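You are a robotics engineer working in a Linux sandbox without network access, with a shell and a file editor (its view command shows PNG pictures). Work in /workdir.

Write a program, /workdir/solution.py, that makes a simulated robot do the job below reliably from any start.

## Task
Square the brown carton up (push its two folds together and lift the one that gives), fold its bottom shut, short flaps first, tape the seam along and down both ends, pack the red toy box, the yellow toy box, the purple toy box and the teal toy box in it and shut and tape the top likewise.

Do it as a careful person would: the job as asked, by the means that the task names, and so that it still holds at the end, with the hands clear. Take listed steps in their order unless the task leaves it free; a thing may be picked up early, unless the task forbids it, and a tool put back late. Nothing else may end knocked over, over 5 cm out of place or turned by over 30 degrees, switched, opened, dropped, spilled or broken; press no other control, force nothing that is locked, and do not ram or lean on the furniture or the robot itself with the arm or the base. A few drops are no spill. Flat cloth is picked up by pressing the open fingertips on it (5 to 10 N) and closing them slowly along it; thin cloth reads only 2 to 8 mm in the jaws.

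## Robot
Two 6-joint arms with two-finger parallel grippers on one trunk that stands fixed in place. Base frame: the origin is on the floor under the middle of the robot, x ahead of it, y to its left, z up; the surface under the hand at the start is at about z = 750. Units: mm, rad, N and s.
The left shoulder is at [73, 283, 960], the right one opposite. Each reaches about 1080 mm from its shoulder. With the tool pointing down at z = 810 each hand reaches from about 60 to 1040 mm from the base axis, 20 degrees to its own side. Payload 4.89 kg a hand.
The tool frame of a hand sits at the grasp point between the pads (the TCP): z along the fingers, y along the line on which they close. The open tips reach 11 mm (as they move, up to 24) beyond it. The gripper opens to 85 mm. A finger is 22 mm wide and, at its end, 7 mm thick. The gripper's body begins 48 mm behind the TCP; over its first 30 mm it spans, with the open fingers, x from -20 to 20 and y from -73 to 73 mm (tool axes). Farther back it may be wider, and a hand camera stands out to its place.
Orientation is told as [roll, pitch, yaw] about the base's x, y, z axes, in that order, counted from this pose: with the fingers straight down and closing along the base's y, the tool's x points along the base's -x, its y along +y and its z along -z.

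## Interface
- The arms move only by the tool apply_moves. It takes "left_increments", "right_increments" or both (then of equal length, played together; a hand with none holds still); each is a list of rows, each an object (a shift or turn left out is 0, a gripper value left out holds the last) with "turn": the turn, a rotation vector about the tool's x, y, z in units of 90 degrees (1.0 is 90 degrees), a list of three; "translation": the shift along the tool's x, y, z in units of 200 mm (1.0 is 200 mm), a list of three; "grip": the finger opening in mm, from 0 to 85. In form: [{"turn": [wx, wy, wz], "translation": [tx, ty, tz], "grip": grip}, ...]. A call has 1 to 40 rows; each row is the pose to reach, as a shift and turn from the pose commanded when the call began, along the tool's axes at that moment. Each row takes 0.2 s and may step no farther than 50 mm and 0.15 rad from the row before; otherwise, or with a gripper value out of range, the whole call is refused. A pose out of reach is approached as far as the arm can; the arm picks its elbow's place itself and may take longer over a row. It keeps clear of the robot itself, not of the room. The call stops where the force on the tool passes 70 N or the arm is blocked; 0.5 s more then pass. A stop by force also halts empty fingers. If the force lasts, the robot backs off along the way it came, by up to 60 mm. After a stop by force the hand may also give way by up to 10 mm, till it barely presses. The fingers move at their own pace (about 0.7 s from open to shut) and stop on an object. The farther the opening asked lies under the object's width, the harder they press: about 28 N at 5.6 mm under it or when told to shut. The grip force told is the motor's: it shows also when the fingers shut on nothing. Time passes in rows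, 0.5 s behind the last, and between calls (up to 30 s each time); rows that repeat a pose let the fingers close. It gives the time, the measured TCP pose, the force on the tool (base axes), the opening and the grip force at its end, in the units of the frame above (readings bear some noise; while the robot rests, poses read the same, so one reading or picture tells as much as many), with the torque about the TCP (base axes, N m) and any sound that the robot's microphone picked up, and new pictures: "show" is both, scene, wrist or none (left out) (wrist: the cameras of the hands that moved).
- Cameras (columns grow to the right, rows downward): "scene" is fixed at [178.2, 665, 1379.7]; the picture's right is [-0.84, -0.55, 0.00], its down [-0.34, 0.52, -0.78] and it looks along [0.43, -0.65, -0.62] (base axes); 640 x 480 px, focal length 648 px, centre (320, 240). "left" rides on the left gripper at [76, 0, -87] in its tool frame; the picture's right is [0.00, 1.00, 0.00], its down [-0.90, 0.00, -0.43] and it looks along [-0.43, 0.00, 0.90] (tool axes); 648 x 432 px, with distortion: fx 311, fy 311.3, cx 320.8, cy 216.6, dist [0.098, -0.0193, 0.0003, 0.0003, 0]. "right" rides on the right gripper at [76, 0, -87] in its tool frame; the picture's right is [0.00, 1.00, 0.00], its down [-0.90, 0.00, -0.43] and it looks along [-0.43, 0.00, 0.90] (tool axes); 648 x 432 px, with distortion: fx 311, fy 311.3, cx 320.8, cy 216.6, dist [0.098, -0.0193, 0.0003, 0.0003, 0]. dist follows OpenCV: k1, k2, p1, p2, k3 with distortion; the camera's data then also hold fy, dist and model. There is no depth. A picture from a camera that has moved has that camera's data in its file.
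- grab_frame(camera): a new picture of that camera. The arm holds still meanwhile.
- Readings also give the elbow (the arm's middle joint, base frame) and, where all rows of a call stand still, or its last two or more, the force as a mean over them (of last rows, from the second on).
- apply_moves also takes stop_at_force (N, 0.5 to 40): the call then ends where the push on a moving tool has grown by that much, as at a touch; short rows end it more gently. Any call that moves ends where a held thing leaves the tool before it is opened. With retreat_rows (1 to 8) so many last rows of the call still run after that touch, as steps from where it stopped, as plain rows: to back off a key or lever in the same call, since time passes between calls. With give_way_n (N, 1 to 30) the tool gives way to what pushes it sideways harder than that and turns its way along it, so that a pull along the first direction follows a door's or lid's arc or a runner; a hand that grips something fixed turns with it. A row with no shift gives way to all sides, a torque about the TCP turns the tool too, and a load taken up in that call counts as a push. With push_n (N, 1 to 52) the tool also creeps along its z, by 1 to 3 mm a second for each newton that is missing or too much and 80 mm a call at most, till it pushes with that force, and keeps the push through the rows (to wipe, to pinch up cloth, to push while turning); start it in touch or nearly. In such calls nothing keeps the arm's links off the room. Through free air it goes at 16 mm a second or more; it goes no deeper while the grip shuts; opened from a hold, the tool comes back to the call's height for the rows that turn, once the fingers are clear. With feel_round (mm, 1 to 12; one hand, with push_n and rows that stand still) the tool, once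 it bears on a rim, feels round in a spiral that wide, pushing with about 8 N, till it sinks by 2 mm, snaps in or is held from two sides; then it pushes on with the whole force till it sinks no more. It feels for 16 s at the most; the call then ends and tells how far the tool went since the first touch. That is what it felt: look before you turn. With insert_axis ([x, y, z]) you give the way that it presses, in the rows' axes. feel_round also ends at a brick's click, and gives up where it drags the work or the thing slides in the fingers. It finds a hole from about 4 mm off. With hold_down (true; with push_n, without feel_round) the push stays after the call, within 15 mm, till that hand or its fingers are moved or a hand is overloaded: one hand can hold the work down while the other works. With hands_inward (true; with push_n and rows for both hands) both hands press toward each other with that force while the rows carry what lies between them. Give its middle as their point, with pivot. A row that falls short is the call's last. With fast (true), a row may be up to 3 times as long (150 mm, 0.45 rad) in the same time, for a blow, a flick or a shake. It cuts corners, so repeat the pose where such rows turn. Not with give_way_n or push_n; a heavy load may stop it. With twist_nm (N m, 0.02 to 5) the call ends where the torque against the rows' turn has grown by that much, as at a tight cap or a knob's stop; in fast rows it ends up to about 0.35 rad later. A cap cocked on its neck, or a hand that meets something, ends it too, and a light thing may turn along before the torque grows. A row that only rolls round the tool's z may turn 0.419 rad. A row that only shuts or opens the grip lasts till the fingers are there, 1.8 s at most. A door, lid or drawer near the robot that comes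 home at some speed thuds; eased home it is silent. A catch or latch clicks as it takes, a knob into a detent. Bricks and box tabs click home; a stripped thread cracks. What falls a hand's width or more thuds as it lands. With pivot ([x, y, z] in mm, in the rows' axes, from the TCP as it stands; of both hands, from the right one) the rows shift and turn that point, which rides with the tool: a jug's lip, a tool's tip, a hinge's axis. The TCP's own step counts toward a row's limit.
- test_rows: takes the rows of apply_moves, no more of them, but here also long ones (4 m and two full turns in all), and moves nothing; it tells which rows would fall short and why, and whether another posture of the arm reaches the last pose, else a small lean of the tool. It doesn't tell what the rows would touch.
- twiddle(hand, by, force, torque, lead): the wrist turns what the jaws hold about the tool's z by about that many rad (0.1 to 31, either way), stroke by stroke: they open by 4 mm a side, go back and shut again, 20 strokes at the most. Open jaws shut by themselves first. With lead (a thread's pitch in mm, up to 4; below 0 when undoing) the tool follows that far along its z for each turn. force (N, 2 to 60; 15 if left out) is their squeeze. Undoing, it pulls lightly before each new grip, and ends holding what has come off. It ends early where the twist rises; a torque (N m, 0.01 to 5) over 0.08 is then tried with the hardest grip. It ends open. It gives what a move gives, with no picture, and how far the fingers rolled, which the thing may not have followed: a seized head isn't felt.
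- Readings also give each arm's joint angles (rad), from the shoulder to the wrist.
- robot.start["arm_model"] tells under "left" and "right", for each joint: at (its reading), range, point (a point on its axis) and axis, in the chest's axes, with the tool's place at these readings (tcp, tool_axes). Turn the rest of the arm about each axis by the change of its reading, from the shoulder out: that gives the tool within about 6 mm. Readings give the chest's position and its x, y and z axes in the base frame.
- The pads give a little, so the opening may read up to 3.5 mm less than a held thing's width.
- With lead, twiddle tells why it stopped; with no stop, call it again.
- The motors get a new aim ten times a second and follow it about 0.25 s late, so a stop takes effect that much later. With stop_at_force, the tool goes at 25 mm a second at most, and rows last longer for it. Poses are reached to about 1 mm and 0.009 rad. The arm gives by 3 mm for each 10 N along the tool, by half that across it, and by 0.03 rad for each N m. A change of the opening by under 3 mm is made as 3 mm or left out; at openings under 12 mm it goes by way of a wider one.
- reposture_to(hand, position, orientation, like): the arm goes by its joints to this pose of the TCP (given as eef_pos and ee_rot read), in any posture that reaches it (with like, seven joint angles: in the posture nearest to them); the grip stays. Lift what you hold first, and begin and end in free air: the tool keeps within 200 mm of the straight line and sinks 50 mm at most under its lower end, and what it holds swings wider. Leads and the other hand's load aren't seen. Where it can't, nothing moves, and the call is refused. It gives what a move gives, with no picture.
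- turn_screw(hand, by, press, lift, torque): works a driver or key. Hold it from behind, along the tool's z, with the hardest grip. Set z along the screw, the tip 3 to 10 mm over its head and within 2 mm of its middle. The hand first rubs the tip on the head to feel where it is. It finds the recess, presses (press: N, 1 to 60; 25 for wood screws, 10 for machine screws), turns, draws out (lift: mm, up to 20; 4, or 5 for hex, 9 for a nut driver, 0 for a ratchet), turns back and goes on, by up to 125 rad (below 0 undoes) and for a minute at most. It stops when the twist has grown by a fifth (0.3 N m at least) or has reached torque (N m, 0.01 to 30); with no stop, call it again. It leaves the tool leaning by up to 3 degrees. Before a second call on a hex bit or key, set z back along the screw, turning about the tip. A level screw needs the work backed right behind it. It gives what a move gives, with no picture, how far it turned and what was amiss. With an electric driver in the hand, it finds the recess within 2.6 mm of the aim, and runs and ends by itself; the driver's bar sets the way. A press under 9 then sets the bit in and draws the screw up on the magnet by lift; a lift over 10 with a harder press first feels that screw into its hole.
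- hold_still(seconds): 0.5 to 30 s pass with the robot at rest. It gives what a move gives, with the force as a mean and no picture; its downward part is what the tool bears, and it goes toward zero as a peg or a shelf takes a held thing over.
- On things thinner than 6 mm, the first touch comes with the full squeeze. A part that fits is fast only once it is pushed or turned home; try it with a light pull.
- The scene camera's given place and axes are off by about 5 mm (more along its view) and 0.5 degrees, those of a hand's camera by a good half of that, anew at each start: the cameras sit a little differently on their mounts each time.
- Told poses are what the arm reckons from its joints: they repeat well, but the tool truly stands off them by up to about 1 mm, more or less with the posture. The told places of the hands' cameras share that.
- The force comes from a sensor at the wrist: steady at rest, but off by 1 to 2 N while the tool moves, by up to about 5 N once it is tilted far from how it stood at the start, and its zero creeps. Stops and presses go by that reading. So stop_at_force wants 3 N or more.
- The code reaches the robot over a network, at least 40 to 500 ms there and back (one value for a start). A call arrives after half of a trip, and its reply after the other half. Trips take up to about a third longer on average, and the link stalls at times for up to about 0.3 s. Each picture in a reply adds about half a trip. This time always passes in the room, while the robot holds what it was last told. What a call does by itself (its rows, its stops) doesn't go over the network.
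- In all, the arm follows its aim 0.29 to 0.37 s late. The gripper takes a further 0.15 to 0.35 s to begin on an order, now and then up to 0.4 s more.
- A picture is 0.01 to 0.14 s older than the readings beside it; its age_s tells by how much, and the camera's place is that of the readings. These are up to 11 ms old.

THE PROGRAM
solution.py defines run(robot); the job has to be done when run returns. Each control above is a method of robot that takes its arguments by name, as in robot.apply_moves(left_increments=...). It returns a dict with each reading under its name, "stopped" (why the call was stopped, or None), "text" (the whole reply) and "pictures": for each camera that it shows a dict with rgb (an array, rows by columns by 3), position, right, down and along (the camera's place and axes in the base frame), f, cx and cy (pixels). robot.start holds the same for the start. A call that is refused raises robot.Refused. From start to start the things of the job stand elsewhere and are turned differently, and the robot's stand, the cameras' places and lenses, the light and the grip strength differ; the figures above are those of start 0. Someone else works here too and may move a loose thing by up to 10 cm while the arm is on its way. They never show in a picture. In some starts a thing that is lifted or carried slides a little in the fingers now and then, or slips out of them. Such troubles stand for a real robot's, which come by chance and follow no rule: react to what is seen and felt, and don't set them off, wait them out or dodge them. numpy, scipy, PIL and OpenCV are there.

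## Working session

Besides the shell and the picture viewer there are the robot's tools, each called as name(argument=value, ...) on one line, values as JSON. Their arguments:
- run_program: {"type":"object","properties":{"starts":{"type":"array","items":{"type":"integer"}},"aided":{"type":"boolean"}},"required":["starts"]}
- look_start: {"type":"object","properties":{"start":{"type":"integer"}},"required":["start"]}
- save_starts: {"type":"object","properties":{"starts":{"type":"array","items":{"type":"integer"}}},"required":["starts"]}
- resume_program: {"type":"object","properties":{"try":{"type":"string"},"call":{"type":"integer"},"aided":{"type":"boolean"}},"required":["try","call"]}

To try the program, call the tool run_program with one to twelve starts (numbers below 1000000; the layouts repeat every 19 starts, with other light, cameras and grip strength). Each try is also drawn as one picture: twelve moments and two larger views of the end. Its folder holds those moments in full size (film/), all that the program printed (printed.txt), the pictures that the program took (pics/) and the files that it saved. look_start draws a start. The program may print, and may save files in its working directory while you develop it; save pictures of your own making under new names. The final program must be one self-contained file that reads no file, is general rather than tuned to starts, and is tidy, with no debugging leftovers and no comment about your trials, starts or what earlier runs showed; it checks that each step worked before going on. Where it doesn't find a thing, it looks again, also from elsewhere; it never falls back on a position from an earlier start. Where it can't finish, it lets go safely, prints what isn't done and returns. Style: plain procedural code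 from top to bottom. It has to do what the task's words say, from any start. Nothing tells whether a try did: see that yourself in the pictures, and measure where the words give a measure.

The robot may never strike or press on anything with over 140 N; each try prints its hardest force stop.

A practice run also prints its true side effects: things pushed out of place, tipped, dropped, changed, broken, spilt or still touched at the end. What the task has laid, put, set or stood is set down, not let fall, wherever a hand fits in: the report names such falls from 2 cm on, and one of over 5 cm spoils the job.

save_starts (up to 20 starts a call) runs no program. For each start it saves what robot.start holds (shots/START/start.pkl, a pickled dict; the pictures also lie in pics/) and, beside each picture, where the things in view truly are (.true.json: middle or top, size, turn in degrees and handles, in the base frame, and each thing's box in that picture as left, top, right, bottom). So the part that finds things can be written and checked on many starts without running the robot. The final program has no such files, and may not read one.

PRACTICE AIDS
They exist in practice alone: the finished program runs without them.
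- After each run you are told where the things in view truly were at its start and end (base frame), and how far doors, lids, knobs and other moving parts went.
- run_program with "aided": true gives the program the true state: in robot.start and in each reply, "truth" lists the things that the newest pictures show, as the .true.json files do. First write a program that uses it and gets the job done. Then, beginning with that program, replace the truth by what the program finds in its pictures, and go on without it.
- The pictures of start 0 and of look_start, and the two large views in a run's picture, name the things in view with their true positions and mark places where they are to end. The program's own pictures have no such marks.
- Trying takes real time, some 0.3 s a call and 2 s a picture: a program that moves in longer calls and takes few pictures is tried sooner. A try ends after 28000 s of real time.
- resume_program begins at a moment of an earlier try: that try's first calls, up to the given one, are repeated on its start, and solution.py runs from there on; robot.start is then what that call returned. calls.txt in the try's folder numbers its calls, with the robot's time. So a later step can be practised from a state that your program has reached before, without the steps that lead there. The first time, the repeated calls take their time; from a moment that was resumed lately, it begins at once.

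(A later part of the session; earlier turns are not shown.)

```bash
cd /workdir/src; cat f_look.py g_job.py
```

```text
# ---------------------------------------------------------------- finding things

LOOKOUTS = (((480, 170), (480, -400)), ((720, 150), (800, -380)), ((400, 380), (480, -640)), ((420, 20), (620, -330)))
GOOD = {"flat": 0.8, "gun": 0.72, "leaflet": 0.7, **{toy: 0.85 for toy in TOYS}}


def find_in(views, name):
    if name == "leaflet":
        return find_leaflet(views)
    if name == "flat":
        results = [find(view, "card", FLAT_SHAPE, TABLE, range(-165, -10, 15)) for view in views]
    else:
        results = [find_loose(view, name) for view in views]
    return results[np.argmax([quality * view["trust"] for (quality, _), view in zip(results, views)])]


def look_out(spots):
    """Views of the table from the fixed camera and from both hands over these spots."""
    travel(*[viewing(vec(*spot, TABLE), -X, 18, 520) for spot in spots], grips=(85, 85), tag="lookout")
    return [grab(camera) for camera in ("scene",) + HANDS]


def survey(names):
    """Looks over the table from one pair of places after another, till these things are seen well."""
    names = list(names)
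    for spots in LOOKOUTS:
        views = look_out(spots)
        for name in names[:]:
            quality, frame = find_in(views, name)
            found(name, quality, frame)  #D
            if quality >= GOOD[name]:
                state["places"][name] = frame
                names.remove(name)
        if not names:
            return
    raise Trouble("the %s is nowhere to be seen" % NAMES[names[0]])


def glance():
    """Finds the loose things that are lost, and notes the new place of one that someone has moved."""
    for name in sorted(state["loose"] - set(state["places"])):
        locate(name)
    views = look_out(LOOKOUTS[0])
    for name in state["loose"]:
        quality, frame = find_in(views, name)
        if quality >= GOOD[name] and 20 < apart(at_height(state["places"][name], frame[2, 3]), frame)[0] < 200:
            state["places"][name] = frame
            log("      GLANCE"); found(name, quality, frame)  #D


def look_down(hand, point, sides, tilt):
    """A view of a point from above, with the camera on the first of these sides that leaves room, slanted more if need be."""
    other, things = HANDS[hand == "left"], obstacles(box=state.get("box"))
    options = [{hand: viewing(point, heading(side), tilt + more, distance), other: resting(other)}
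               for more in (0, 12, 24) for distance in (400, 340) for side in sides]
    travel(**max(options, key=lambda option: min(20, room_at(**option, things=things))), grips=(85, 85), tag="look down")
    return grab(hand)


def locate(name):
    """Looks at a thing from close by; searches for it if it is gone."""
    last = state["places"].pop(name, state["fallen"].get(name))
    for tilt, side in ((12, 180), (12, 180), (28, 140), (28, 220), (38, 180), (20, 90), (20, 270)):
        if last is None:
            survey([name])
            last = state["places"].pop(name)
        view = look_down(hand_for(name), at_height(last, TABLE + 25)[:3, 3], (side, side - 40, side + 40), tilt)
        quality, frame = find_in([view], name)
        found(name, quality, frame)  #D
        if quality >= GOOD[name] and apart(last, frame)[0] < 30:
            state["places"][name] = frame
            return frame
        last = frame if quality >= GOOD[name] else None
    raise Trouble("the %s is not seen clearly" % NAMES[name])


def look_at_leaflet():
    """Sees the leaflet from its front, where neither an arm nor a finger hides a part of it."""
    last = state["places"]["leaflet"]
    hand = "left" if last[1, 3] > 0 else "right"
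    view = look_down(hand, carried(last, LEAFLET_MIDDLE), bearing(-last[:3, 1]) + vec(0, 25, -25), 40)
    quality, frame = find_leaflet([view])
    log("      leaflet %.2f" % quality, frame[:3, 3], "%.0f" % bearing(frame[:3, 0]), np.round(apart(last, frame)))  #D
    if quality > 0.5:
        state["places"]["leaflet"] = frame


def calibrate(hand, name):
    """Sees one thing from opposite sides; half the difference is how far the camera sits off its told place."""
    for tilt in (0, 15, 25):
        point = state["places"][name][:3, 3]
        views = [look_down(hand, point, [side], tilt) for side in (90, 270)]
        (first, a), (second, b) = [find_in([view], name) for view in views]
        found(name, first, a); found(name, second, b)  #D
        if min(first, second) >= 0.88 and apart(a, b)[0] < 22:
            state["mounts"][hand] = (b - a)[:3, 3] @ views[0]["camera"][:3, :3] / 2
            log("      mount", hand, state["mounts"][hand])  #D
            return
        locate(name)
    raise Trouble("the %s camera could not be checked" % hand)


def check_in_place(name):
    """Looks once more at a thing from just over it."""
    hand, (colour, forms), expected = hand_for(name), looks(name), state["places"][name]
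    move_hand(hand, state[hand], rest=3, tag=None)
    view = grab(hand)
    results = [refine([(view, patches(view, colour, glare)[0])], expected, forms[expected[2, 3]]) for glare in (False, True)]
    quality, frame = max(results, key=lambda result: result[0])
    found(name, quality, frame)  #D
    if quality < 0.45 or apart(frame, expected)[0] > 9 or apart(frame, expected)[1] > 6:
        raise Trouble("the %s has been moved" % NAMES[name])


def measure_grasp(box):
    """Shows the hanging gun to the left camera, as it turns and slides a little in the jaws."""
    def model(numbers):
        grasp = shifted(gun_grasp(numbers[0]), vec(numbers[1], 0, numbers[2]))
        return measured("right") @ np.linalg.inv(grasp), TAPE_SHAPE + GUN_SHAPE[1:]

    gun, things = box @ gun_at(0, 130, 88), obstacles()
    options = [viewing(carried(gun, vec(50, -20, 0)), rot(Z, swing) @ -facing(box)[:3, 0], tilt, 300)
               for swing in (0, 12, -12) for tilt in (78, 68, 58)]
    travel(max(options, key=lambda option: min(25, room_at(option, gun @ gun_hold(), things, gun))), gun @ gun_hold(),
           height=box[2, 3] + 320, grips=(85, None), step=30, turn=6, tag="show")
    view = grab("left")
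    quality, numbers = fit([(view, coloured(view, "red") | coloured(view, "tape"))], model, vec(42, 0, 0), (4, 4, 3))
    state["held"]["grasp"] = np.linalg.inv(model(numbers)[0]) @ measured("right")
    log("      grasp %.2f" % quality, numbers); true_grasp()  #D
    if quality < 0.4 or np.any(np.abs(numbers - vec(42, 0, 0)) > (10, 14, 8)):
        raise Trouble("the tape gun sits badly in the fingers")


def carton_sights():
    """The carton as both hands see it from its ends."""
    if state["views"] is None:
        box, things, poses = facing(state["box"]), obstacles(), {}
        for hand, out in zip(HANDS, (-X, X)):
            options = [{**{other: resting(other) for other in HANDS}, hand: box @ viewing(0 * Z, rot(Z, -out[0] * swing) @ out, tilt, 390)}
                       for tilt in (54, 46, 38) for swing in (15, 30, 0, 45)]
            poses[hand] = max(options, key=lambda option: min(25, room_at(**option, things=things)))[hand]
        travel(**poses, grips=(85, 85), tag="look at carton")
        state["views"] = [grab(hand) for hand in HANDS]
    return [(view, coloured(view, "card")) for view in state["views"]]


def shows_tape(view, box, spot):
    """Tells whether the carton's middle line is more orange at a spot than the card beside it, or shines."""
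    at = pixels(view, carried(box, spot + np.outer((-12, 12, -42, 42), Y))).astype(np.float32)[None]
    saturation, value = [cv2.remap(view[key], at, None, cv2.INTER_LINEAR)[0] for key in ("saturation", "value")]
    return any(level[:2].min() > 1.15 * level[2:].max() for level in (saturation * value, value))


def find_carton(forms):
    """Finds the carton in one of these forms, (height, shape), and tells which it has."""
    for _ in range(4):
        sights, last = carton_sights(), facing(state["box"])
        results = [refine(sights, at_height(last, height), shape) for height, shape in forms]
        if max(result[0] for result in results) < 0.8:
            views = state["views"] + [grab("scene")]
            yaws = bearing(last[:3, 0]) + np.arange(-75, 76, 15)
            for i, (height, shape) in enumerate(forms):
                guesses = [find(view, "card", shape, height, yaws)[1] for view in views]
                tries = [refine(sights, guess, shape) for guess in guesses if guess is not None]
                results[i] = max(tries + [results[i]], key=lambda result: result[0])
        best = int(np.argmax([support(sights, frame, shape) for (_, frame), (_, shape) in zip(results, forms)]))
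        quality, state["box"] = results[best][0], facing(results[best][1])
        log("      carton", best, " ".join("%.2f/%.0f" % (r[0], support(sights, r[1], f[1]) / 100) for r, f in zip(results, forms))); audit(False)  #D
        if quality >= 0.75 and apart(at_height(last, 0), at_height(state["box"], 0))[0] < 60:
            return best
        state["views"] = None
    raise Trouble("the carton is not seen as it should be")


# ---------------------------------------------------------------- the steps and their checks

def get_to_know_the_table():
    survey(NAMES)
    look_at_leaflet()
    for hand, middle in zip(HANDS, ((450, 150), (480, -100))):
        calibrate(hand, min(TOYS, key=lambda toy: np.linalg.norm(state["places"][toy][:2, 3] - middle)))
    state["table"] = known_table()
    state["box"] = state["places"].pop("flat")
    state["centre"] = state["box"][:2, 3]


def knows_the_table():
    return "box" in state


def tube_form(angle):
    return (TABLE, FLAT_SHAPE) if angle < 8 else (TABLE + 1 + 77 * sin(angle), tube_shape(angle))


def is_square():
    """Measures the angle at which the short walls stand."""
    def model(numbers):
        height, shape = tube_form(max(8, numbers[3]))
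        return placed(*numbers[:2], height, numbers[2]), shape

    angles = (0, 30, 60, 90, 120)
    state["angle"] = angles[find_carton([tube_form(angle) for angle in angles])]
    if state["angle"]:
        box = state["box"]
        numbers = fit(carton_sights(), model, np.r_[box[:2, 3], bearing(box[:3, 0]), state["angle"]], (8, 8, 3, 10))[1]
        state["box"], state["angle"] = model(numbers)[0], numbers[3]
        log("      angle %.1f" % state["angle"]); audit(False)  #D
    if abs(state["angle"] - 90) > 15:
        return False
    state["box"] = at_height(state["box"], LYING)
    return True


def square_up():
    """Does the next of these: make room for the flat carton, pop it open, bend it square."""
    angle, box = state["angle"], facing(state["box"])
    fold = at_height(box, TABLE) @ pose(-(110 + 75 * cos(angle)) * X)
    if angle >= 8:
        bend_square(fold, angle)
        state["box"] = box @ pose((SLIDE - 75 * cos(angle)) * X)
        return
    state["box"] = facing(best_place(squaring_room, (-90, -80, -70, -100, -60), -5))
    if sum(apart(box, state["box"])) > 1:
        drag_flat(box, state["box"])
    else:
        pop_open(fold)


def shape_at(height):
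    """The squared carton's shape when its middle is at this height."""
    if height != LYING:
        return carton_shape(*state["lids"][height], height == STANDING)
    if STANDING in state["taped"]:
        return turned(carton_shape(0, 0, 0, False), rot(X, 90))
    return tube_shape(state["angle"])


def look_again(*other_heights):
    find_carton([(height, shape_at(height)) for height in (state["box"][2, 3],) + other_heights])


def make_room(rooms, yaws):
    """Carries the carton to a place with room for the next step, if need be; tells its frame for that step."""
    glance()
    look_again()
    place = best_place(rooms, yaws)
    start, end = state["box"], facing(place)
    if sum(apart(start, end)) > 1:
        roll = best_roll(start, end, 0)[1]
        turn_carton(start, end, roll, roll)
        state["box"] = end
        look_again()
        if apart(state["box"], end)[0] > 28 or apart(state["box"], end)[1] > 6:
            raise Trouble("the carton did not come along")
    return state["box"] @ pose(axes=rot(Z, 0 if place[1, 0] < 0 else 180))


def stands(height):
    if state["box"][2, 3] != height:
        look_again(rolled(state["box"])[2, 3])
    return state["box"][2, 3] == height


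def roll_over():
    box = facing(make_room(rolling_room, (-90, -80, -100, -70, -110, -55, -40)))
    roll = best_roll(box, rolled(box), 90)[1]
    turn_carton(box, rolled(box), roll, roll + 90)


def is_folded():
    """Measures the angles of the long flaps."""
    def model(numbers):
        return placed(*numbers[:2], height, numbers[2]), carton_shape(short, *np.clip(numbers[3:], 0, 90), height == STANDING)

    height = state["box"][2, 3]
    lids = [(0, 0, 0), (86, 43, 43), (86, 0, 43), (86, 43, 0), (90, 90, 90)]
    short, *angles = lids[find_carton([(height, carton_shape(*lid, height == STANDING)) for lid in lids])]
    box = state["box"]
    numbers = fit(carton_sights(), model, np.r_[box[:2, 3], bearing(box[:3, 0]), angles], (3, 3, 1, 8, 8))[1]
    state["box"], state["lids"][height] = model(numbers)[0], (short, *np.clip(numbers[3:], 0, 90))
    log("      lid", short, numbers[3:]); audit(False)  #D
    return min(numbers[3:]) > 24


def closing_place():
    return make_room(closing_room, (-130, -120, -140, -110, 150, 135, 165))


def fold_shut():
    box = facing(closing_place())
    _, far, near = state["lids"][box[2, 3]]
    if max(far, near) <= 24:
        fold_flaps(box)
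    else:
        fold_last_flap(box, 1 if far < near else -1, min(far, near))


def is_taped():
    height = state["box"][2, 3]
    if not is_folded():
        return False
    keep("tape", state["box"], state["lids"][height], state["views"])  #D
    box, views = state["box"], state["views"]
    seam = [any(shows_tape(view, box, vec(along, 0, LID)) for view in views) for along in range(-100, 101, 20)]
    ends = [shows_tape(view, box, 112 * out + (LID - down) * Z) for view, out in zip(views, (-X, X)) for down in (12, 24, 36)]
    log("      tape", "".join("01"[int(s)] for s in ends[2::-1] + seam + ends[3:]))  #D
    if min(state["lids"][height]) > 75 and all(seam + ends):
        state["taped"].add(height)
    return height in state["taped"]


def tape():
    if min(state["lids"][state["box"][2, 3]]) <= 24:
        return fold_shut()
    box = closing_place()
    tilt = take_gun()
    if tilt < 35:
        turn_in_jaws(tilt)
    measure_grasp(box)
    tape_seam(box)
    travel(resting("left"))
    move(right=gun_pose(box, 0, 130, 55), step=25, turn=6, tag="over box")
    put_back()


def gun_is_back():
    if "gun's place" in state:
        place = locate("gun")
        distance, angle = apart(place, state["gun's place"])
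        if distance < 30 and angle < 18 and place[2, 3] == state["gun's place"][2, 3]:
            del state["gun's place"]
    return "gun's place" not in state


def fetch_gun():
    make_room(gun_room, (-90, -110, -130, -70))
    take_gun()
    put_back()


def is_packed(colour):
    if colour in state["places"]:
        return False
    box = state["box"]
    view = look_down("left", box[:3, 3], (180, 140, 220), 0)
    inside = outline(view, box, [block((-108, -73, 50), (108, 73, 50))], (0, 0), view["seen"].shape[::-1]) > 127
    keep("pack", colour, box, view); log("      inside", (inside & patches(view, colour, False)[0]).sum())  #D
    if (inside & patches(view, colour, False)[0]).sum() > 1200:
        state["loose"].discard(colour)
    return colour not in state["loose"]


def pack(colour):
    box = facing(make_room(packing_room, (-90, -110, -130, -70)))
    take_toy(colour, box)
    stow_toy(box, TOYS.index(colour))


def back_off():
    """Draws both hands back, sets down what they hold and takes them clear."""
    for hand in HANDS[::-1]:
        attempt(move_hand, hand, state[hand] @ pose(-45 * Z), step=15)
    if state["held"]:
        attempt(put_back)
    attempt(travel, resting("left"), resting("right"))


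def attempt(action, *arguments, **options):
    try:
        action(*arguments, **options)
    except (Trouble, state["robot"].Refused) as trouble:
        print("Trouble:", trouble)
        log("TROUBLE in back off", trouble)  #D


def until(check, action):
    """Acts till the check holds; tells whether it does."""
    for tries_left in range(6, -1, -1):
        try:
            if check():
                return True
            if tries_left:
                action()
        except (Trouble, state["robot"].Refused) as trouble:
            print("Trouble:", trouble)
            log("TROUBLE", trouble); peek("scene", "left", "right")  #D
            back_off()
    return False


def run(robot):
    robot = Counted(robot)  #D
    state.clear()
    state.update(robot=robot, reply=robot.start, heard="", held=None, views=None, casts={}, mounts={}, places={},
                 loose={"gun", *TOYS}, fallen={},
                 barred={hand: [] for hand in HANDS}, lids={STANDING: (0, 0, 0), UPRIGHT: (0, 0, 0)}, taped=set())
    state.update({hand: measured(hand) for hand in HANDS})
    restore()  #D
    steps = [("find the things on the table", knows_the_table, get_to_know_the_table),
             ("square the carton up", is_square, square_up),
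             ("stand it bottom up", partial(stands, STANDING), roll_over),
             ("fold its bottom shut", is_folded, fold_shut),
             ("tape its bottom", is_taped, tape),
             ("put the tape gun back", gun_is_back, fetch_gun),
             ("turn the carton over", partial(stands, UPRIGHT), roll_over),
             *[("pack the " + NAMES[toy], partial(is_packed, toy), partial(pack, toy)) for toy in TOYS],
             ("fold its top shut", is_folded, fold_shut),
             ("tape its top", is_taped, tape),
             ("put the tape gun back", gun_is_back, fetch_gun)]
    steps = steps[state.get("step", 0):]; first = state.get("step", 0)  #D
    for number, (name, check, action) in enumerate(steps):
        if not until(check, action):
            print("Not done:", "; ".join(step[0] for step in steps[number:]))
            log("FAILED", name)  #D
            break
        print("Done:", name)
        mark(name, first + number + 1)  #D
    attempt(travel, resting("left"), resting("right"))
```

```bash
cd /workdir/src; cat b_see.py z_dev.py t5.py build.py; cat ../dev/ed.py
```

```text
# ---------------------------------------------------------------- shapes

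def block(low, high):
    return np.array(list(itertools.product(*zip(low, high))), float)


def disc(middle, radius):
    return np.array([middle + radius * heading(a) for a in range(0, 360, 15)])


def drum(x, y, radius):
    return np.vstack([disc(vec(x, y, z), radius) for z in (-24, 24)])


def turned(shape, axes):
    return [part @ axes.T for part in shape]


def hinge(out):
    """Middle of the upper flap's hinge on the carton's side `out`."""
    return out * 111.5 + 47 * Z if out[0] else out * 76.5 + 50.5 * Z


def carton_shape(short, far, near, legs):
    """Walls and flaps, the upper flaps folded by these angles; legs: it stands on its other flaps."""
    parts = [] if legs else [block((-112, -77, -53), (112, 77, -50))]
    for out, angle, width in ((X, short, 71), (-X, short, 71), (Y, far, 106), (-Y, near, 106)):
        top, along = hinge(out), np.cross(Z, out)
        foot = top * vec(1, 1, -1)
        edges = [(top, foot, width + 6), (top, top + 75 * (Z * cos(angle) - out * sin(angle)), width)]
        if legs:
            edges.append((foot, foot - 75 * Z, width))
        parts += [np.array([end + side * half * along for end in (a, b) for side in (-1, 1)]) for a, b, half in edges]
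    return parts


def tube_shape(angle):
    """The carton lying open on a long wall, about the middle of its walls."""
    slant = vec(77 * cos(angle), 0, 77 * sin(angle))
    ring = [-111 * X - slant, 111 * X - slant, 111 * X + slant, -111 * X + slant]
    return [np.array([p + y * Y for p in (ring[i - 1], ring[i]) for y in (-125, 125)]) for i in range(4)]


FLAT_SHAPE = [block((-185, -125.5, 0), (185, 125.5, 7))]
GUN_SHAPE = [disc(vec(31, 10, 27), 37), block((-153, -27, -15), (-34, -7, 15))]
TAPE_SHAPE = [drum(31, 10, 51), np.vstack([drum(139, -50, 12), drum(60, -33, 1)])]
LEAFLET_SLOPE = unit(vec(0, 136, 265))
LEAFLET_MIDDLE = -96 * Y + 150 * LEAFLET_SLOPE

# The ways in which a thing can rest, by the height of its middle; the usual one comes first.
FACE_DOWN, ON_EDGE = TABLE + 27, TABLE + 47
TOY_FORMS = {TABLE + 20: [block((-26, -48, -20), (26, 48, 20))],
             TABLE + 26: [block((-20, -48, -26), (20, 48, 26))],
             ON_EDGE: [block((-26, -20, -47), (26, 20, 49))]}
GUN_FORMS = {TABLE + 29: GUN_SHAPE,
             FACE_DOWN: turned([disc(vec(31, 10, -24), 37)[1:12], GUN_SHAPE[1]], rot(Y, -4) @ rot(X, 180)),
             ON_EDGE: turned([block((-153, -27, -17), (-28, -7, 16))], rot(Y, -7) @ rot(X, 90))}

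# hue from, hue to, least saturation
COLOURS = {"red": (-18, 13, 0.25), "yellow": (39, 60, 0.36), "purple": (245, 290, 0.2), "teal": (165, 198, 0.24),
           "card": (20, 39, 0.28), "tape": (18, 38, 0.6), "print": (20, 42, 0.16)}


# ---------------------------------------------------------------- seeing

def colour_cast(image):
    """The camera's colour of the grey that fills most of a wide view."""
    level = image.sum(2) + 1
    shares = image / level[..., None]
    lit = (level > np.percentile(level, 35)) & (level < 740)
    grey = np.median(shares[lit], 0)
    for _ in range(3):
        grey = np.median(shares[lit & (np.abs(shares - grey).max(2) < 0.02)], 0)
    return 3 * grey


def view_from(picture, camera):
    lens = np.array([[picture["f"], 0, picture["cx"]], [0, picture.get("fy", picture["f"]), picture["cy"]], [0, 0, 1]])
    image = np.asarray(picture["rgb"], np.float32)
    if picture.get("dist") is not None:
        image = cv2.undistort(image, lens, np.asarray(picture["dist"], float))
    image = cv2.GaussianBlur(image, (0, 0), 0.8)
    if camera not in state["casts"]:
        state["casts"][camera] = colour_cast(image)
    hue, saturation, value = cv2.split(cv2.cvtColor((image / state["casts"][camera]).astype(np.float32), cv2.COLOR_RGB2HSV))
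    value /= np.percentile(value, 70)
    axes = np.column_stack([picture["right"], picture["down"], picture["along"]])
    place = pose(picture["position"], axes) @ pose(state["mounts"].get(camera, np.zeros(3)))
    hidden = (value < 0.12) | ((value < 0.5) & (saturation < 0.25))
    return {"camera": place, "lens": lens, "hue": (hue + 60) % 360 - 60, "saturation": saturation, "value": value, "seen": ~hidden,
            "trust": 1 if camera in HANDS else 0.9}


def grab(camera):
    return view_from(state["robot"].grab_frame(camera=camera)["pictures"][camera], camera)


def pixels(view, points):
    rays = (points - view["camera"][:3, 3]) @ view["camera"][:3, :3] @ view["lens"].T
    return rays[..., :2] / np.maximum(rays[..., 2:], 10)


def point_at(view, pixel, height):
    ray = view["camera"][:3, :3] @ np.linalg.solve(view["lens"], [*pixel, 1])
    return view["camera"][:3, 3] + ray * (height - view["camera"][2, 3]) / min(ray[2], -0.05)


def coloured(view, colour, glare=False):
    """A colour's mask; glare: what is washed out by the light counts too."""
    low, high, pale = COLOURS[colour]
    mask = (view["hue"] > low) & (view["hue"] < high) & (view["saturation"] > pale * (0.42 if glare else 1))
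    return (mask & view["seen"]).astype(np.uint8)


def patches(view, colour, glare):
    """A colour's mask, with the print on the toy boxes filled in, and the middles of its largest patches."""
    mask = coloured(view, colour, glare)
    mask &= cv2.dilate(cv2.erode(mask, np.ones((2, 2), np.uint8)), np.ones((3, 3), np.uint8))
    count, labels, stats, middles = cv2.connectedComponentsWithStats(cv2.dilate(mask, np.ones((5, 5), np.uint8)))
    largest = [i for i in 1 + np.argsort(-stats[1:, cv2.CC_STAT_AREA])[:4] if stats[i, cv2.CC_STAT_AREA] > 150]
    if colour in TOYS:
        for i in largest:
            cv2.fillConvexPoly(mask, cv2.convexHull(cv2.findNonZero(mask * (labels == i))), 1)
    return mask, [middles[i] for i in largest]


def outline(view, frame, shape, corner, size):
    canvas = np.zeros(size[::-1], np.uint8)
    for part in shape:
        points = np.clip(pixels(view, carried(frame, part)) - corner, -2000, 2000)
        cv2.fillConvexPoly(canvas, cv2.convexHull(np.round(points * 16).astype(np.int32)), 255, cv2.LINE_AA, 4)
    return canvas


def match(view, mask, frame, shape):
    """How well a shape covers the mask, from 0 to 1; what is hidden or out of the picture counts a little against it."""
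    edge = 200
    size = (mask.shape[1] + 2 * edge, mask.shape[0] + 2 * edge)
    drawn = outline(view, frame, shape, (-edge, -edge), size) > 127
    inside = drawn[edge:-edge, edge:-edge]
    ring = cv2.dilate(inside.astype(np.uint8), np.ones((13, 13), np.uint8)) > 0
    shown = (inside & view["seen"]).sum()
    return (inside & (mask > 0)).sum() / (shown + (ring & ~inside & (mask > 0)).sum() + 0.6 * (drawn.sum() - shown) + 1)


def support(sights, frame, shape):
    """The pixels of the masks that a shape covers, less the others that it covers."""
    return sum(np.sum((outline(view, frame, shape, (0, 0), mask.shape[::-1]) > 127) * (2.0 * mask - view["seen"])) for view, mask in sights)


def fit(sights, model, start, steps):
    """Adjusts a model's numbers till its outline lies on the masks; sights: (view, mask) pairs.

    model(numbers) gives a frame and a shape. Tells the match and the numbers.
    """
    frame, shape = model(start)
    windows = []
    for view, mask in sights:
        spots = pixels(view, carried(frame, np.vstack(shape)))
        limit = np.array(mask.shape[::-1])
        low = np.clip(spots.min(0) - 60, 0, limit - 2).astype(int)
        high = np.clip(spots.max(0) + 60, low + 2, limit).astype(int)
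        weights = cv2.GaussianBlur((2.0 * mask - 1) * (view["seen"] | (mask > 0)), (0, 0), 1.2).astype(np.float32)
        windows.append((view, low, tuple(high - low), weights[low[1]:high[1], low[0]:high[0]].copy()))

    def cost(numbers):
        drawing = model(numbers)
        return -sum(float(np.vdot(outline(view, *drawing, low, size), weights)) for view, low, size, weights in windows)

    for scale in (1, 0.3):
        simplex = start + np.vstack([np.zeros(len(steps)), scale * np.diag(steps)])
        start = minimize(cost, start, method="Nelder-Mead", options={"initial_simplex": simplex, "xatol": 0.05, "fatol": 1e9, "maxfev": 250}).x
    return np.mean([match(view, mask, *model(start)) for view, mask in sights]), start


def refine(sights, frame, shape):
    """Shifts and turns a shape on the table till it fits; tells the match and the frame."""
    def model(numbers):
        return placed(*numbers[:2], frame[2, 3], numbers[2]), shape

    quality, numbers = fit(sights, model, np.r_[frame[:2, 3], bearing(frame[:3, 0])], (12, 12, 6))
    return quality, model(numbers)[0]


def find(view, colour, shape, height, yaws, anchors=(np.zeros(3),)):
    """The best place of a shape in a view, as (match, frame); anchors: the middles of its patches of colour."""
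    best = (0.0, None)
    for glare in (False, True):
        mask, middles = patches(view, colour, glare)
        for middle in middles:
            guesses = [placed(*(point_at(view, middle, height + anchor[2]) - rot(Z, yaw) @ anchor)[:2], height, yaw)
                       for anchor in anchors for yaw in yaws]
            quality, frame = refine([(view, mask)], max(guesses, key=lambda guess: support([(view, mask)], guess, shape)), shape)
            if quality > best[0] and 100 < frame[0, 3] < 1200 and abs(frame[1, 3]) < 1000:
                best = (quality, frame)
        if best[0] > 0.94:
            break
    return best


def looks(name):
    """A loose thing's colour and its forms."""
    return ("red", GUN_FORMS) if name == "gun" else (name, TOY_FORMS)


def toward_roll(view, handle):
    """The frame of the gun on its edge, given that of its handle; None if there is no roll of tape at either end."""
    ends = [handle, handle @ placed(-181, 0, 0, 180)]
    matches = [match(view, coloured(view, "tape"), end, turned(TAPE_SHAPE[:1], rot(X, 90))) for end in ends]
    return ends[np.argmax(matches)] if max(matches) > 0.3 else None


def find_loose(view, name):
    """Finds the gun or a toy box, which may rest on any side once it has fallen."""
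    colour, forms = looks(name)
    results = [(0, 0.0, None)]
    for height in list(forms)[:3 if name in state["fallen"] else 1]:
        shape = forms[height]
        yaws = range(0, 360, 8) if name == "gun" else range(0, 180, 15)
        quality, frame = find(view, colour, shape, height, yaws, [part.mean(0) for part in shape])
        if quality and (name, height) == ("gun", ON_EDGE):
            frame = toward_roll(view, frame)
        if frame is not None:
            results.append((support([(view, patches(view, colour, False)[0])], frame, shape) * (quality > 0.7), quality, frame))
    return max(results, key=lambda result: result[:2])[1:]


def find_leaflet(views):
    """The leaflet's frame, from its two rows of four brown drawings on white."""
    def on_sheet(spots):
        return np.array([x * X - 96 * Y + up * LEAFLET_SLOPE for x, up in spots])

    columns = (-156, -52, 52, 156)
    drawn = on_sheet([(x + dx, up) for x in columns for dx in (-25, 0, 25) for up in (55, 85, 190, 215, 235)])
    blank = on_sheet([(x, up) for x in range(-200, 201, 25) for up in (15, 140, 280)]
                     + [(x, up) for x in (-206, 206) for up in range(40, 260, 25)])

    def best_of(xs, ys, yaws, blur):
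        maps = [np.pad(cv2.GaussianBlur(coloured(view, "print") * 1.0, (0, 0), blur), 1) for view in views]
        places = np.array([(x, y, TABLE) for x in xs for y in ys])
        results = []
        for yaw in yaws:
            score = 0
            for view, brown in zip(views, maps):
                for spots, weight in ((drawn, 1), (blank, -1.5)):
                    at = np.round(pixels(view, places[:, None] + spots @ rot(Z, yaw).T)).astype(int) + 1
                    score += weight * brown[at[..., 1].clip(0, brown.shape[0] - 1), at[..., 0].clip(0, brown.shape[1] - 1)].mean(1)
            results.append((score.max(), *places[score.argmax(), :2], yaw))
        return max(results)

    _, x, y, yaw = best_of(range(500, 1150, 15), range(-500, 400, 15), range(-140, -9, 7), 3)
    near = np.arange(-18, 19, 3)
    quality, x, y, yaw = best_of(x + near, y + near, yaw + near / 3, 1.5)
    return quality, placed(x, y, TABLE, yaw)


def viewing(point, toward, tilt, distance):
    """The pose in which a hand's camera sees a point, well clear of the fingers, from this side and this far off."""
    axes = leaning(toward, tilt - 20, toward)
    return pose(point + distance * (toward * sin(tilt) + Z * cos(tilt)) - axes @ vec(76, 0, -87), axes)




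# ---- development only
import builtins, pickle, time
np.set_printoptions(precision=1, suppress=True, linewidth=200)
def log(*a):
    with open("log.txt", "a") as f: builtins.print(*a, file=f)
TRUTH = {}
SAID = set()
SAVED = None
FAULTS = []
class Counted:
    def __init__(s, robot): s.r = robot; s.n = 0; s.start = robot.start; s.Refused = robot.Refused; s.note(robot.start)
    def note(s, r):
        for t in r.get("truth") or []: TRUTH[t["name"]] = dict(t, at=s.n)
    def __getattr__(s, name):
        def call(**k):
            if name == "apply_moves" and FAULTS and state["held"] and (state["held"]["name"], state["tag"]) == FAULTS[0][:2]:
                return s.slip(k, FAULTS.pop(0)[2])
            s.n += 1; r = getattr(s.r, name)(**k); s.note(r); return r
        return call
    def slip(s, k, part):
        hand = state["held"]["hand"]; w = state["held"]["width"]
        n = max(1, int(round(part * len(k[hand + "_increments"]))))
        c = {key: (v[:n] + [v[n - 1]] * 4 if key.endswith("_increments") else v) for key, v in k.items() if key != "stop_at_force"}
        c[hand + "_increments"] = [dict(r, grip=w + 7.0) if i >= n - 3 else r for i, r in enumerate(c[hand + "_increments"])]
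        s.n += 2; a = s.r.apply_moves(**c); r = s.r.apply_moves(**{hand + "_increments": [{"grip": 0.0 if w < 30 else 45.0}] * 5})
        r["stopped"] = "row %d: the held thing left the tool; the commanded pose is now the measured one" % n
        log("INJECTED at", r[hand + "_eef_pos"]); return r
def mark(name, step=None):
    if step: state["step"] = step
    keep = {k: v for k, v in state.items() if k not in ("robot", "reply", "views", "left", "right")}
    keep["n"] = state["robot"].n
    pickle.dump(keep, open("state_%d.pkl" % state["robot"].n, "wb")); log("==== #%d t%.0f cpu%.0f %s" % (state["robot"].n, state["reply"]["time"], time.process_time(), name))
def keep(name, *data):
    pickle.dump((state["casts"], state["mounts"], data), open("%s_%d.pkl" % (name, state["robot"].n), "wb"))
def begin(robot):
    robot = Counted(robot)
    state.clear()
    state.update(robot=robot, reply=robot.start, heard="", held=None, views=None, casts={}, mounts={}, places={}, loose={"gun", *TOYS}, fallen={},
                 barred={hand: [] for hand in HANDS}, lids={STANDING: (0, 0, 0), UPRIGHT: (0, 0, 0)}, taped=set())
    state.update({hand: measured(hand) for hand in HANDS})
    restore()
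def restore():
    if SAVED: 
        keep = pickle.loads(SAVED); state["robot"].n = keep.pop("n"); state.update(keep)
def report(tag, hands=HANDS, last=True):
    r = state["reply"]
    known = ("time", "left_", "right_", "chest", "pictures", "truth", "left joints", "right joints", "stopped in", "hardest press", "stops so far")
    extra = [l for l in r["text"].split("\n") if l and not l.startswith(known)]
    if not ((last and tag is not None) or extra or r["stopped"]): return
    s = "#%d t%.0f %s" % (state["robot"].n, r["time"], tag)
    f = lambda v, p="%.0f": ",".join(p % x for x in v)
    for h in hands:
        M = measured(h); d, a = apart(M, state[h])
        s += " | %s %s%s F%s w%.0f" % (h[0].upper(), f(M[:3, 3]), " e%.0f/%.1f" % (d, a) if d > 2 or a > 0.8 else "", f(force(h)), opening(h))
    if r["stopped"]: s += " STOP " + str(r["stopped"]).replace("the force on the tool changed by as much as was asked", "touch").replace("stopped in ", "").replace("the commanded pose is now the measured one", "[sync]")[:150]
    if extra: s += " TXT " + " / ".join(extra)[:200]
    log(s)
def flaps(n0):
    return " ".join("%s%s=%d" % (n.split()[2][0], n.split()[3][0].upper(), t["now"]) for n, t in sorted(TRUTH.items(), key=lambda k: k[0].split()[::-1]) if "now" in t and t["at"] > n0 and (abs(t["now"]) > 2 or "wall" in n))
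def peek(*cams):
    if not TRUTH: return
    n0 = state["robot"].n
    for c in cams or ("scene",): state["robot"].grab_frame(camera=c)
    log("      peek #%d" % state["robot"].n, flaps(n0 - 2))
def true_place(name, n0):
    t = TRUTH.get({"flat": "brown carton", "gun": "red tape gun"}.get(name, NAMES[name]))
    if not t or t["at"] <= n0: return None
    return np.array(t["centre"]) + (75 * heading(t["yaw"]) if name == "flat" else 0), t["yaw"], t["tilt"]
def off(name, frame, t):
    per = 360 if name == "gun" else 180
    return "%.1f,%.1f,%.1f" % (*(frame[:2, 3] - t[0][:2]), (bearing(frame[:3, 0]) - t[1] + per / 2) % per - per / 2) + (" tilt %d" % t[2] if t[2] else "")
def found(name, q, frame):
    t = true_place(name, state["robot"].n - 3)
    log("      found %s %.2f" % (name, q), "-" if frame is None else "%.0f,%.0f,%.0f" % (*frame[:2, 3], bearing(frame[:3, 0])), "err " + off(name, frame, t) if t and frame is not None else "")
def audit(grab=True):
    """belief against truth"""
    if not TRUTH: return
    n0 = state["robot"].n
    if grab:
        for c in ("scene", "left", "right"): state["robot"].grab_frame(camera=c)
    else: n0 -= 3
    s = "      audit #%d" % state["robot"].n
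    W = {n.split()[2]: np.array(t["centre"]) for n, t in TRUTH.items() if n.endswith("wall") and t["at"] > n0}
    c = TRUTH.get("brown carton")
    if c and c["at"] > n0: W["front"] = np.array(c["centre"])
    if "box" in state:
        box = facing(state["box"]); mid = [(W[a] + W[b]) / 2 for a, b in (("left", "right"), ("front", "back")) if a in W and b in W]
        if mid: s += " box err %s" % ((box[:3, 3] - mid[0]) @ box[:3, :3])
        if "left" in W and "right" in W: s += " %.1f" % ((bearing(box[:3, 0]) - bearing(W["right"] - W["left"]) + 90) % 180 - 90)
        s += " " + flaps(n0)
    for name, frame in state["places"].items():
        t = true_place(name, n0)
        if t and (np.linalg.norm(frame[:2, 3] - t[0][:2]) > 22 or (t[2] and name != "leaflet")) and off(name, frame, t) not in SAID:
            s += " MOVED %s %s" % (name, off(name, frame, t)); SAID.add(off(name, frame, t))
    log(s)
def true_grasp():
    """where the roller truly is, against the belief, in the gun's frame"""
    if not TRUTH or not holds_gun(): return
    state["robot"].grab_frame(camera="right"); t = TRUTH["red tape gun"]; Gi = gun_hold() @ np.linalg.inv(measured("right"))
    c, hd = [carried(Gi, p) for p in (t["centre"], t["handles"][0])]
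    a = np.degrees(np.arctan2(hd[2] - c[2], c[0] - hd[0])); log("      gun in hand #%d" % state["robot"].n, c, hd, "tilt %.1f roller z %.1f" % (a, c[2] - 139 * sin(a)), t["at"] - state["robot"].n)
def run(robot):
    begin(robot)
    FAULTS.extend(PLAN)
    for toy in TOYS:
        log("RESULT", toy, until(partial(is_packed, toy), partial(pack, toy)))
    peek("scene", "left")
    for toy in TOYS: log(TRUTH[NAMES[toy]])
PLAN = [("red", "to carton", 0.35), ("red", "to carton", 0.7), ("yellow", "to carton", 0.5), ("yellow", "to carton", 0.9), ("purple", "to carton", 0.6), ("purple", "over carton", 0.2), ("teal", "to carton", 0.45), ("teal", "over carton", 0.35)]
import sys,re,glob,os
# build.py dev main.py [state.pkl] | build.py final
mode=sys.argv[1]
saved=open(sys.argv[3],'rb').read() if len(sys.argv)>3 else None
os.chdir('/workdir/src')
parts=sorted(glob.glob('[a-h]_*.py'))
if mode=='dev': parts+=['z_dev.py']+[a for a in sys.argv[2:3] if a!='-']
out=[]
for p in parts:
    for l in open(p).read().split('\n')[:-1]:
        if mode=='final':
            if l.endswith('#D'):
                m=re.match(r'(.*?); (peek|audit|true_grasp|mark|state\["why"\] =)',l)
                if not m or re.match(r'\s*(log|found|why|mark)\b',l): continue
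                l=m.group(1)
            l=re.sub(r', tag=("[^"]*"|None|tag)','',l)
        elif l=='SAVED = None' and saved: l='SAVED = %r'%saved
        out.append(l)
open('/workdir/solution.py','w').write('\n'.join(out).rstrip('\n')+'\n')
compile(open('/workdir/solution.py').read(),'s','exec'); print('ok',len(out))
def sub(f, *pairs):
    s = open('/workdir/src/' + f).read()
    for a, b in zip(pairs[::2], pairs[1::2]):
        assert s.count(a) == 1, (f, s.count(a), a)
        s = s.replace(a, b)
    open('/workdir/src/' + f, 'w').write(s)
def redef(f, name, text):
    import re
    s = open('/workdir/src/' + f).read()
    m = re.search(r'^def %s\(.*?(?=^\S|\Z)' % name, s, re.S | re.M)
    m = re.search(r'^def %s\(.*?\n\n\n' % name, s + '\n\n', re.S | re.M)
    assert m, name
    s = s[:m.start()] + (text.strip('\n') + '\n\n\n' if text else '') + s[m.end():]
    open('/workdir/src/' + f, 'w').write(s)
```

```bash
cd /workdir; ls runs | tail -20; grep -n "other arm" runs/076_start46/log.txt | head -5; awk '/to carton/ {n=NR} {a[NR]=$0} END{}' runs/076_start46/log.txt; L=$(grep -n "other arm" runs/076_start46/log.txt | head -1 | cut -d: -f1); sed -n "$((L-14)),$((L+16))p" runs/076_start46/log.txt | cut -c1-330
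```

```text
073_start9
074_start22
074_start29
074_start35
074_start36
074_start37
074_start38
075_start39
075_start40
075_start42
075_start43
075_start44
075_start45
075_start46
075_start47
075_start48
075_start49
075_start50
075_start51
076_start46
201:#550 t1122 to carton | L 273,-240,1031 F17,17,2 w50 TXT left hand out of reach, approached as far as the arm can: row 13 (row 13: the arm would meet the other arm; short by 5.0 mm and 0.017 rad) / the right upper arm leant on something, up to 21 N
202:#551 t1123 to carton | L 273,-240,1031 F17,16,2 w50 TXT left hand out of reach, approached as far as the arm can: row 1 (row 1: the arm would meet the other arm; short by 25.0 mm and 0.07 rad) / the right upper arm leant on something, up to 22 N
206:#556 t1126  | L 273,-241,1031 F18,15,2 w50 TXT left hand out of reach, approached as far as the arm can: row 1 (row 1: the arm would meet the other arm; short by 15.0 mm and 0.0 rad) / the right upper arm leant on something, up to 21 N
207:#557 t1127  | L 273,-241,1031 F18,14,2 w50 TXT left hand out of reach, approached as far as the arm can: row 1 (row 1: the arm would meet the other arm; short by 15.0 mm and 0.0 rad) / the right upper arm leant on something, up to 21 N
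208:#558 t1128  | L 273,-241,1031 F18,14,2 w50 TXT left hand out of reach, approached as far as the arm can: row 1 (row 1: the arm would meet the other arm; short by 15.0 mm and 0.0 rad) / the right upper arm leant on something, up to 21 N
      found yellow 0.97 474,-75,33 err 1.7,1.4,-0.5
#535 t1094 lookout | L 392,170,1154 F-0,-0,-0 w85 | R 392,-400,1155 F-0,-1,0 w85
#539 t1100 look at carton | L 380,-85,1003 F-0,-1,-2 w85 | R 312,-483,1003 F0,-1,1 w85
      carton 0 0.97/749
      audit #541 box err [-3.1  0.8  0. ] -0.4 bB=89 lB=89 rB=89 bW=90 lW=89 rW=89
      here 34
#542 t1105 look down | L 454,-75,1070 F-1,0,-1 w85 | R 320,-580,1120 F0,-1,1 w85
      found yellow 0.96 474,-75,32 err 1.9,1.4,-0.5
#544 t1110 over toy | L 463,-58,850 F-1,0,-0 w72
      found yellow 0.96 473,-77,32 err 1.1,-0.6,-0.6
#547 t1115 down | L 463,-58,780 F-0,0,-0 w72
#548 t1118 shut | L 463,-58,780 F-0,0,-0 w51
#549 t1119 lift | L 463,-58,810 F-0,-0,-2 w51
      route 1 room -22 of -24 to carton
#550 t1122 to carton | L 273,-240,1031 F17,17,2 w50 TXT left hand out of reach, approached as far as the arm can: row 13 (row 13: the arm would meet the other arm; short by 5.0 mm and 0.017 rad) / the right upper arm leant on something, up to 21 N
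#551 t1123 to carton | L 273,-240,1031 F17,16,2 w50 TXT left hand out of reach, approached as far as the arm can: row 1 (row 1: the arm would meet the other arm; short by 25.0 mm and 0.07 rad) / the right upper arm leant on something, up to 22 N
TROUBLE the left arm does not reach its way
      peek #554 bB=89 fB=89 lB=89 rB=89 bW=90 lW=89 rW=89
#555 t1125  | R 320,-580,1165 F0,-1,0 w85 TXT the right upper arm leant on something, up to 22 N
#556 t1126  | L 273,-241,1031 F18,15,2 w50 TXT left hand out of reach, approached as far as the arm can: row 1 (row 1: the arm would meet the other arm; short by 15.0 mm and 0.0 rad) / the right upper arm leant on something, up to 21 N
#557 t1127  | L 273,-241,1031 F18,14,2 w50 TXT left hand out of reach, approached as far as the arm can: row 1 (row 1: the arm would meet the other arm; short by 15.0 mm and 0.0 rad) / the right upper arm leant on something, up to 21 N
#558 t1128  | L 273,-241,1031 F18,14,2 w50 TXT left hand out of reach, approached as far as the arm can: row 1 (row 1: the arm would meet the other arm; short by 15.0 mm and 0.0 rad) / the right upper arm leant on something, up to 21 N
#559 t1129  | L 273,-241,1031 F18,14,2 w50 TXT left hand out of reach, approached as far as the arm can: row 1 (row 1: the arm would meet the other arm; short by 15.0 mm and 0.0 rad) / the right upper arm leant on something, up to 21 N
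#560 t1130  | L 273,-241,1031 F18,14,1 w50 TXT left hand out of reach, approached as far as the arm can: row 1 (row 1: the arm would meet the other arm; short by 15.0 mm and 0.0 rad) / the right upper arm leant on something, up to 21 N
TROUBLE in back off the left arm does not reach its way
      route 1 room -35 of -37 other away
#561 t1132 other away | R 320,-580,1120 F0,-1,1 w85 TXT the right upper arm leant on something, up to 21 N
      route 1 room -15 of -37 over place
#562 t1132 over place | L 273,-240,1031 F17,14,0 w50 TXT left hand out of reach, approached as far as the arm can: row 1 (row 1: the arm would meet the other arm; short by 25.0 mm and 0.0 rad) / the right upper arm leant on something, up to 20 N
TROUBLE in back off the left arm does not reach its way
      route 1 room -35 of -37 None
```

```bash
cd /workdir; grep -h "route" runs/075_start*/log.txt runs/074_start*/log.txt | awk '{print $4, $6, $7, $8, $9}' | sort -n | head -30; grep -c "leant" runs/07[45]_start*/log.txt
```

```text
-40 -42 other away 
-19 -42 over place 
-7 -9 over short 
-3 -5 over short 
5 3 beside  
7 -4 look at carton
10 8 look at carton
11 8 look at carton
19 8 left waits 
42 8 left waits 
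42 8 left waits 
43 8 look at carton
44 8 left waits 
44 8 left waits 
44 8 left waits 
44 8 left waits 
45 8 left waits 
45 8 left waits 
runs/074_start22/log.txt:0
runs/074_start29/log.txt:6
runs/074_start35/log.txt:0
runs/074_start36/log.txt:0
runs/074_start37/log.txt:0
runs/074_start38/log.txt:0
runs/075_start39/log.txt:0
runs/075_start40/log.txt:0
runs/075_start42/log.txt:0
runs/075_start43/log.txt:0
runs/075_start44/log.txt:0
runs/075_start45/log.txt:0
runs/075_start46/log.txt:0
runs/075_start47/log.txt:0
runs/075_start48/log.txt:0
runs/075_start49/log.txt:0
runs/075_start50/log.txt:0
runs/075_start51/log.txt:0
```

```bash
cd /workdir; grep -n "INJECTED\|RESULT\|TROUBLE\|best \|here " runs/076_start46/log.txt | head -60 | cut -c1-150; cat dev/sum.sh
```

```text
5:      here 24
13:INJECTED at [552.8, 61.1, 1031.3]
15:TROUBLE the red toy box slipped out of the fingers
30:      here 24
38:INJECTED at [526.6, 2.8, 1030.3]
40:TROUBLE the red toy box slipped out of the fingers
55:      here 24
73:RESULT red True
78:      here 24
86:INJECTED at [378.2, 129.7, 1029.0]
88:TROUBLE the yellow toy box slipped out of the fingers
103:      here 20
104:      best 25 [ 370.7 -163.2  803. ] -70
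110:TROUBLE an arm met something
119:      here 20
120:      best 25 [ 370.9 -163.6  803. ] -70
128:INJECTED at [497.8, -118.0, 1029.7]
130:TROUBLE the yellow toy box slipped out of the fingers
145:      here 0
146:      best 21 [ 367.6 -288.6  803. ] -110
167:TROUBLE the left arm does not reach its way
175:TROUBLE in back off the left arm does not reach its way
180:TROUBLE in back off the yellow toy box slipped out of the fingers
192:      here 34
203:TROUBLE the left arm does not reach its way
211:TROUBLE in back off the left arm does not reach its way
216:TROUBLE in back off the left arm does not reach its way
219:TROUBLE in back off the left arm does not reach its way
222:TROUBLE the left arm does not reach its way
225:TROUBLE in back off the right arm does not reach its way
229:TROUBLE in back off the left arm does not reach its way
234:TROUBLE in back off the left arm does not reach its way
237:TROUBLE in back off the left arm does not reach its way
240:TROUBLE the left arm does not reach its way
248:TROUBLE in back off the left arm does not reach its way
253:TROUBLE in back off the left arm does not reach its way
256:TROUBLE in back off the left arm does not reach its way
257:RESULT yellow False
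260:TROUBLE the left arm does not reach its way
267:TROUBLE in back off the right arm does not reach its way
273:TROUBLE in back off the left arm does not reach its way
276:TROUBLE in back off the right arm does not reach its way
279:TROUBLE in back off the left arm does not reach its way
282:TROUBLE the left arm does not reach its way
285:TROUBLE in back off the right arm does not reach its way
287:TROUBLE in back off the left arm does not reach its way
292:TROUBLE in back off the left arm does not reach its way
295:TROUBLE in back off the left arm does not reach its way
298:TROUBLE the left arm does not reach its way
301:TROUBLE in back off the right arm does not reach its way
307:TROUBLE in back off the left arm does not reach its way
312:TROUBLE in back off the left arm does not reach its way
315:TROUBLE in back off an arm met something
318:TROUBLE the left arm does not reach its way
325:TROUBLE in back off the right arm does not reach its way
327:TROUBLE in back off the left arm does not reach its way
332:TROUBLE in back off the left arm does not reach its way
335:TROUBLE in back off the left arm does not reach its way
338:TROUBLE the left arm does not reach its way
345:TROUBLE in back off the right arm does not reach its way
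#!/bin/bash
# summary of the last n runs
for d in $(ls -d /workdir/runs/*/ | tail -${1:-1}); do echo "## $(basename $d): $(grep '====' $d/log.txt | tail -1)"; grep -h "${2:-TROUBLE\|MOVED\|STOP}" $d/log.txt | grep -v "held thing left" | cut -c1-${3:-170} | head -${4:-6}; done
```

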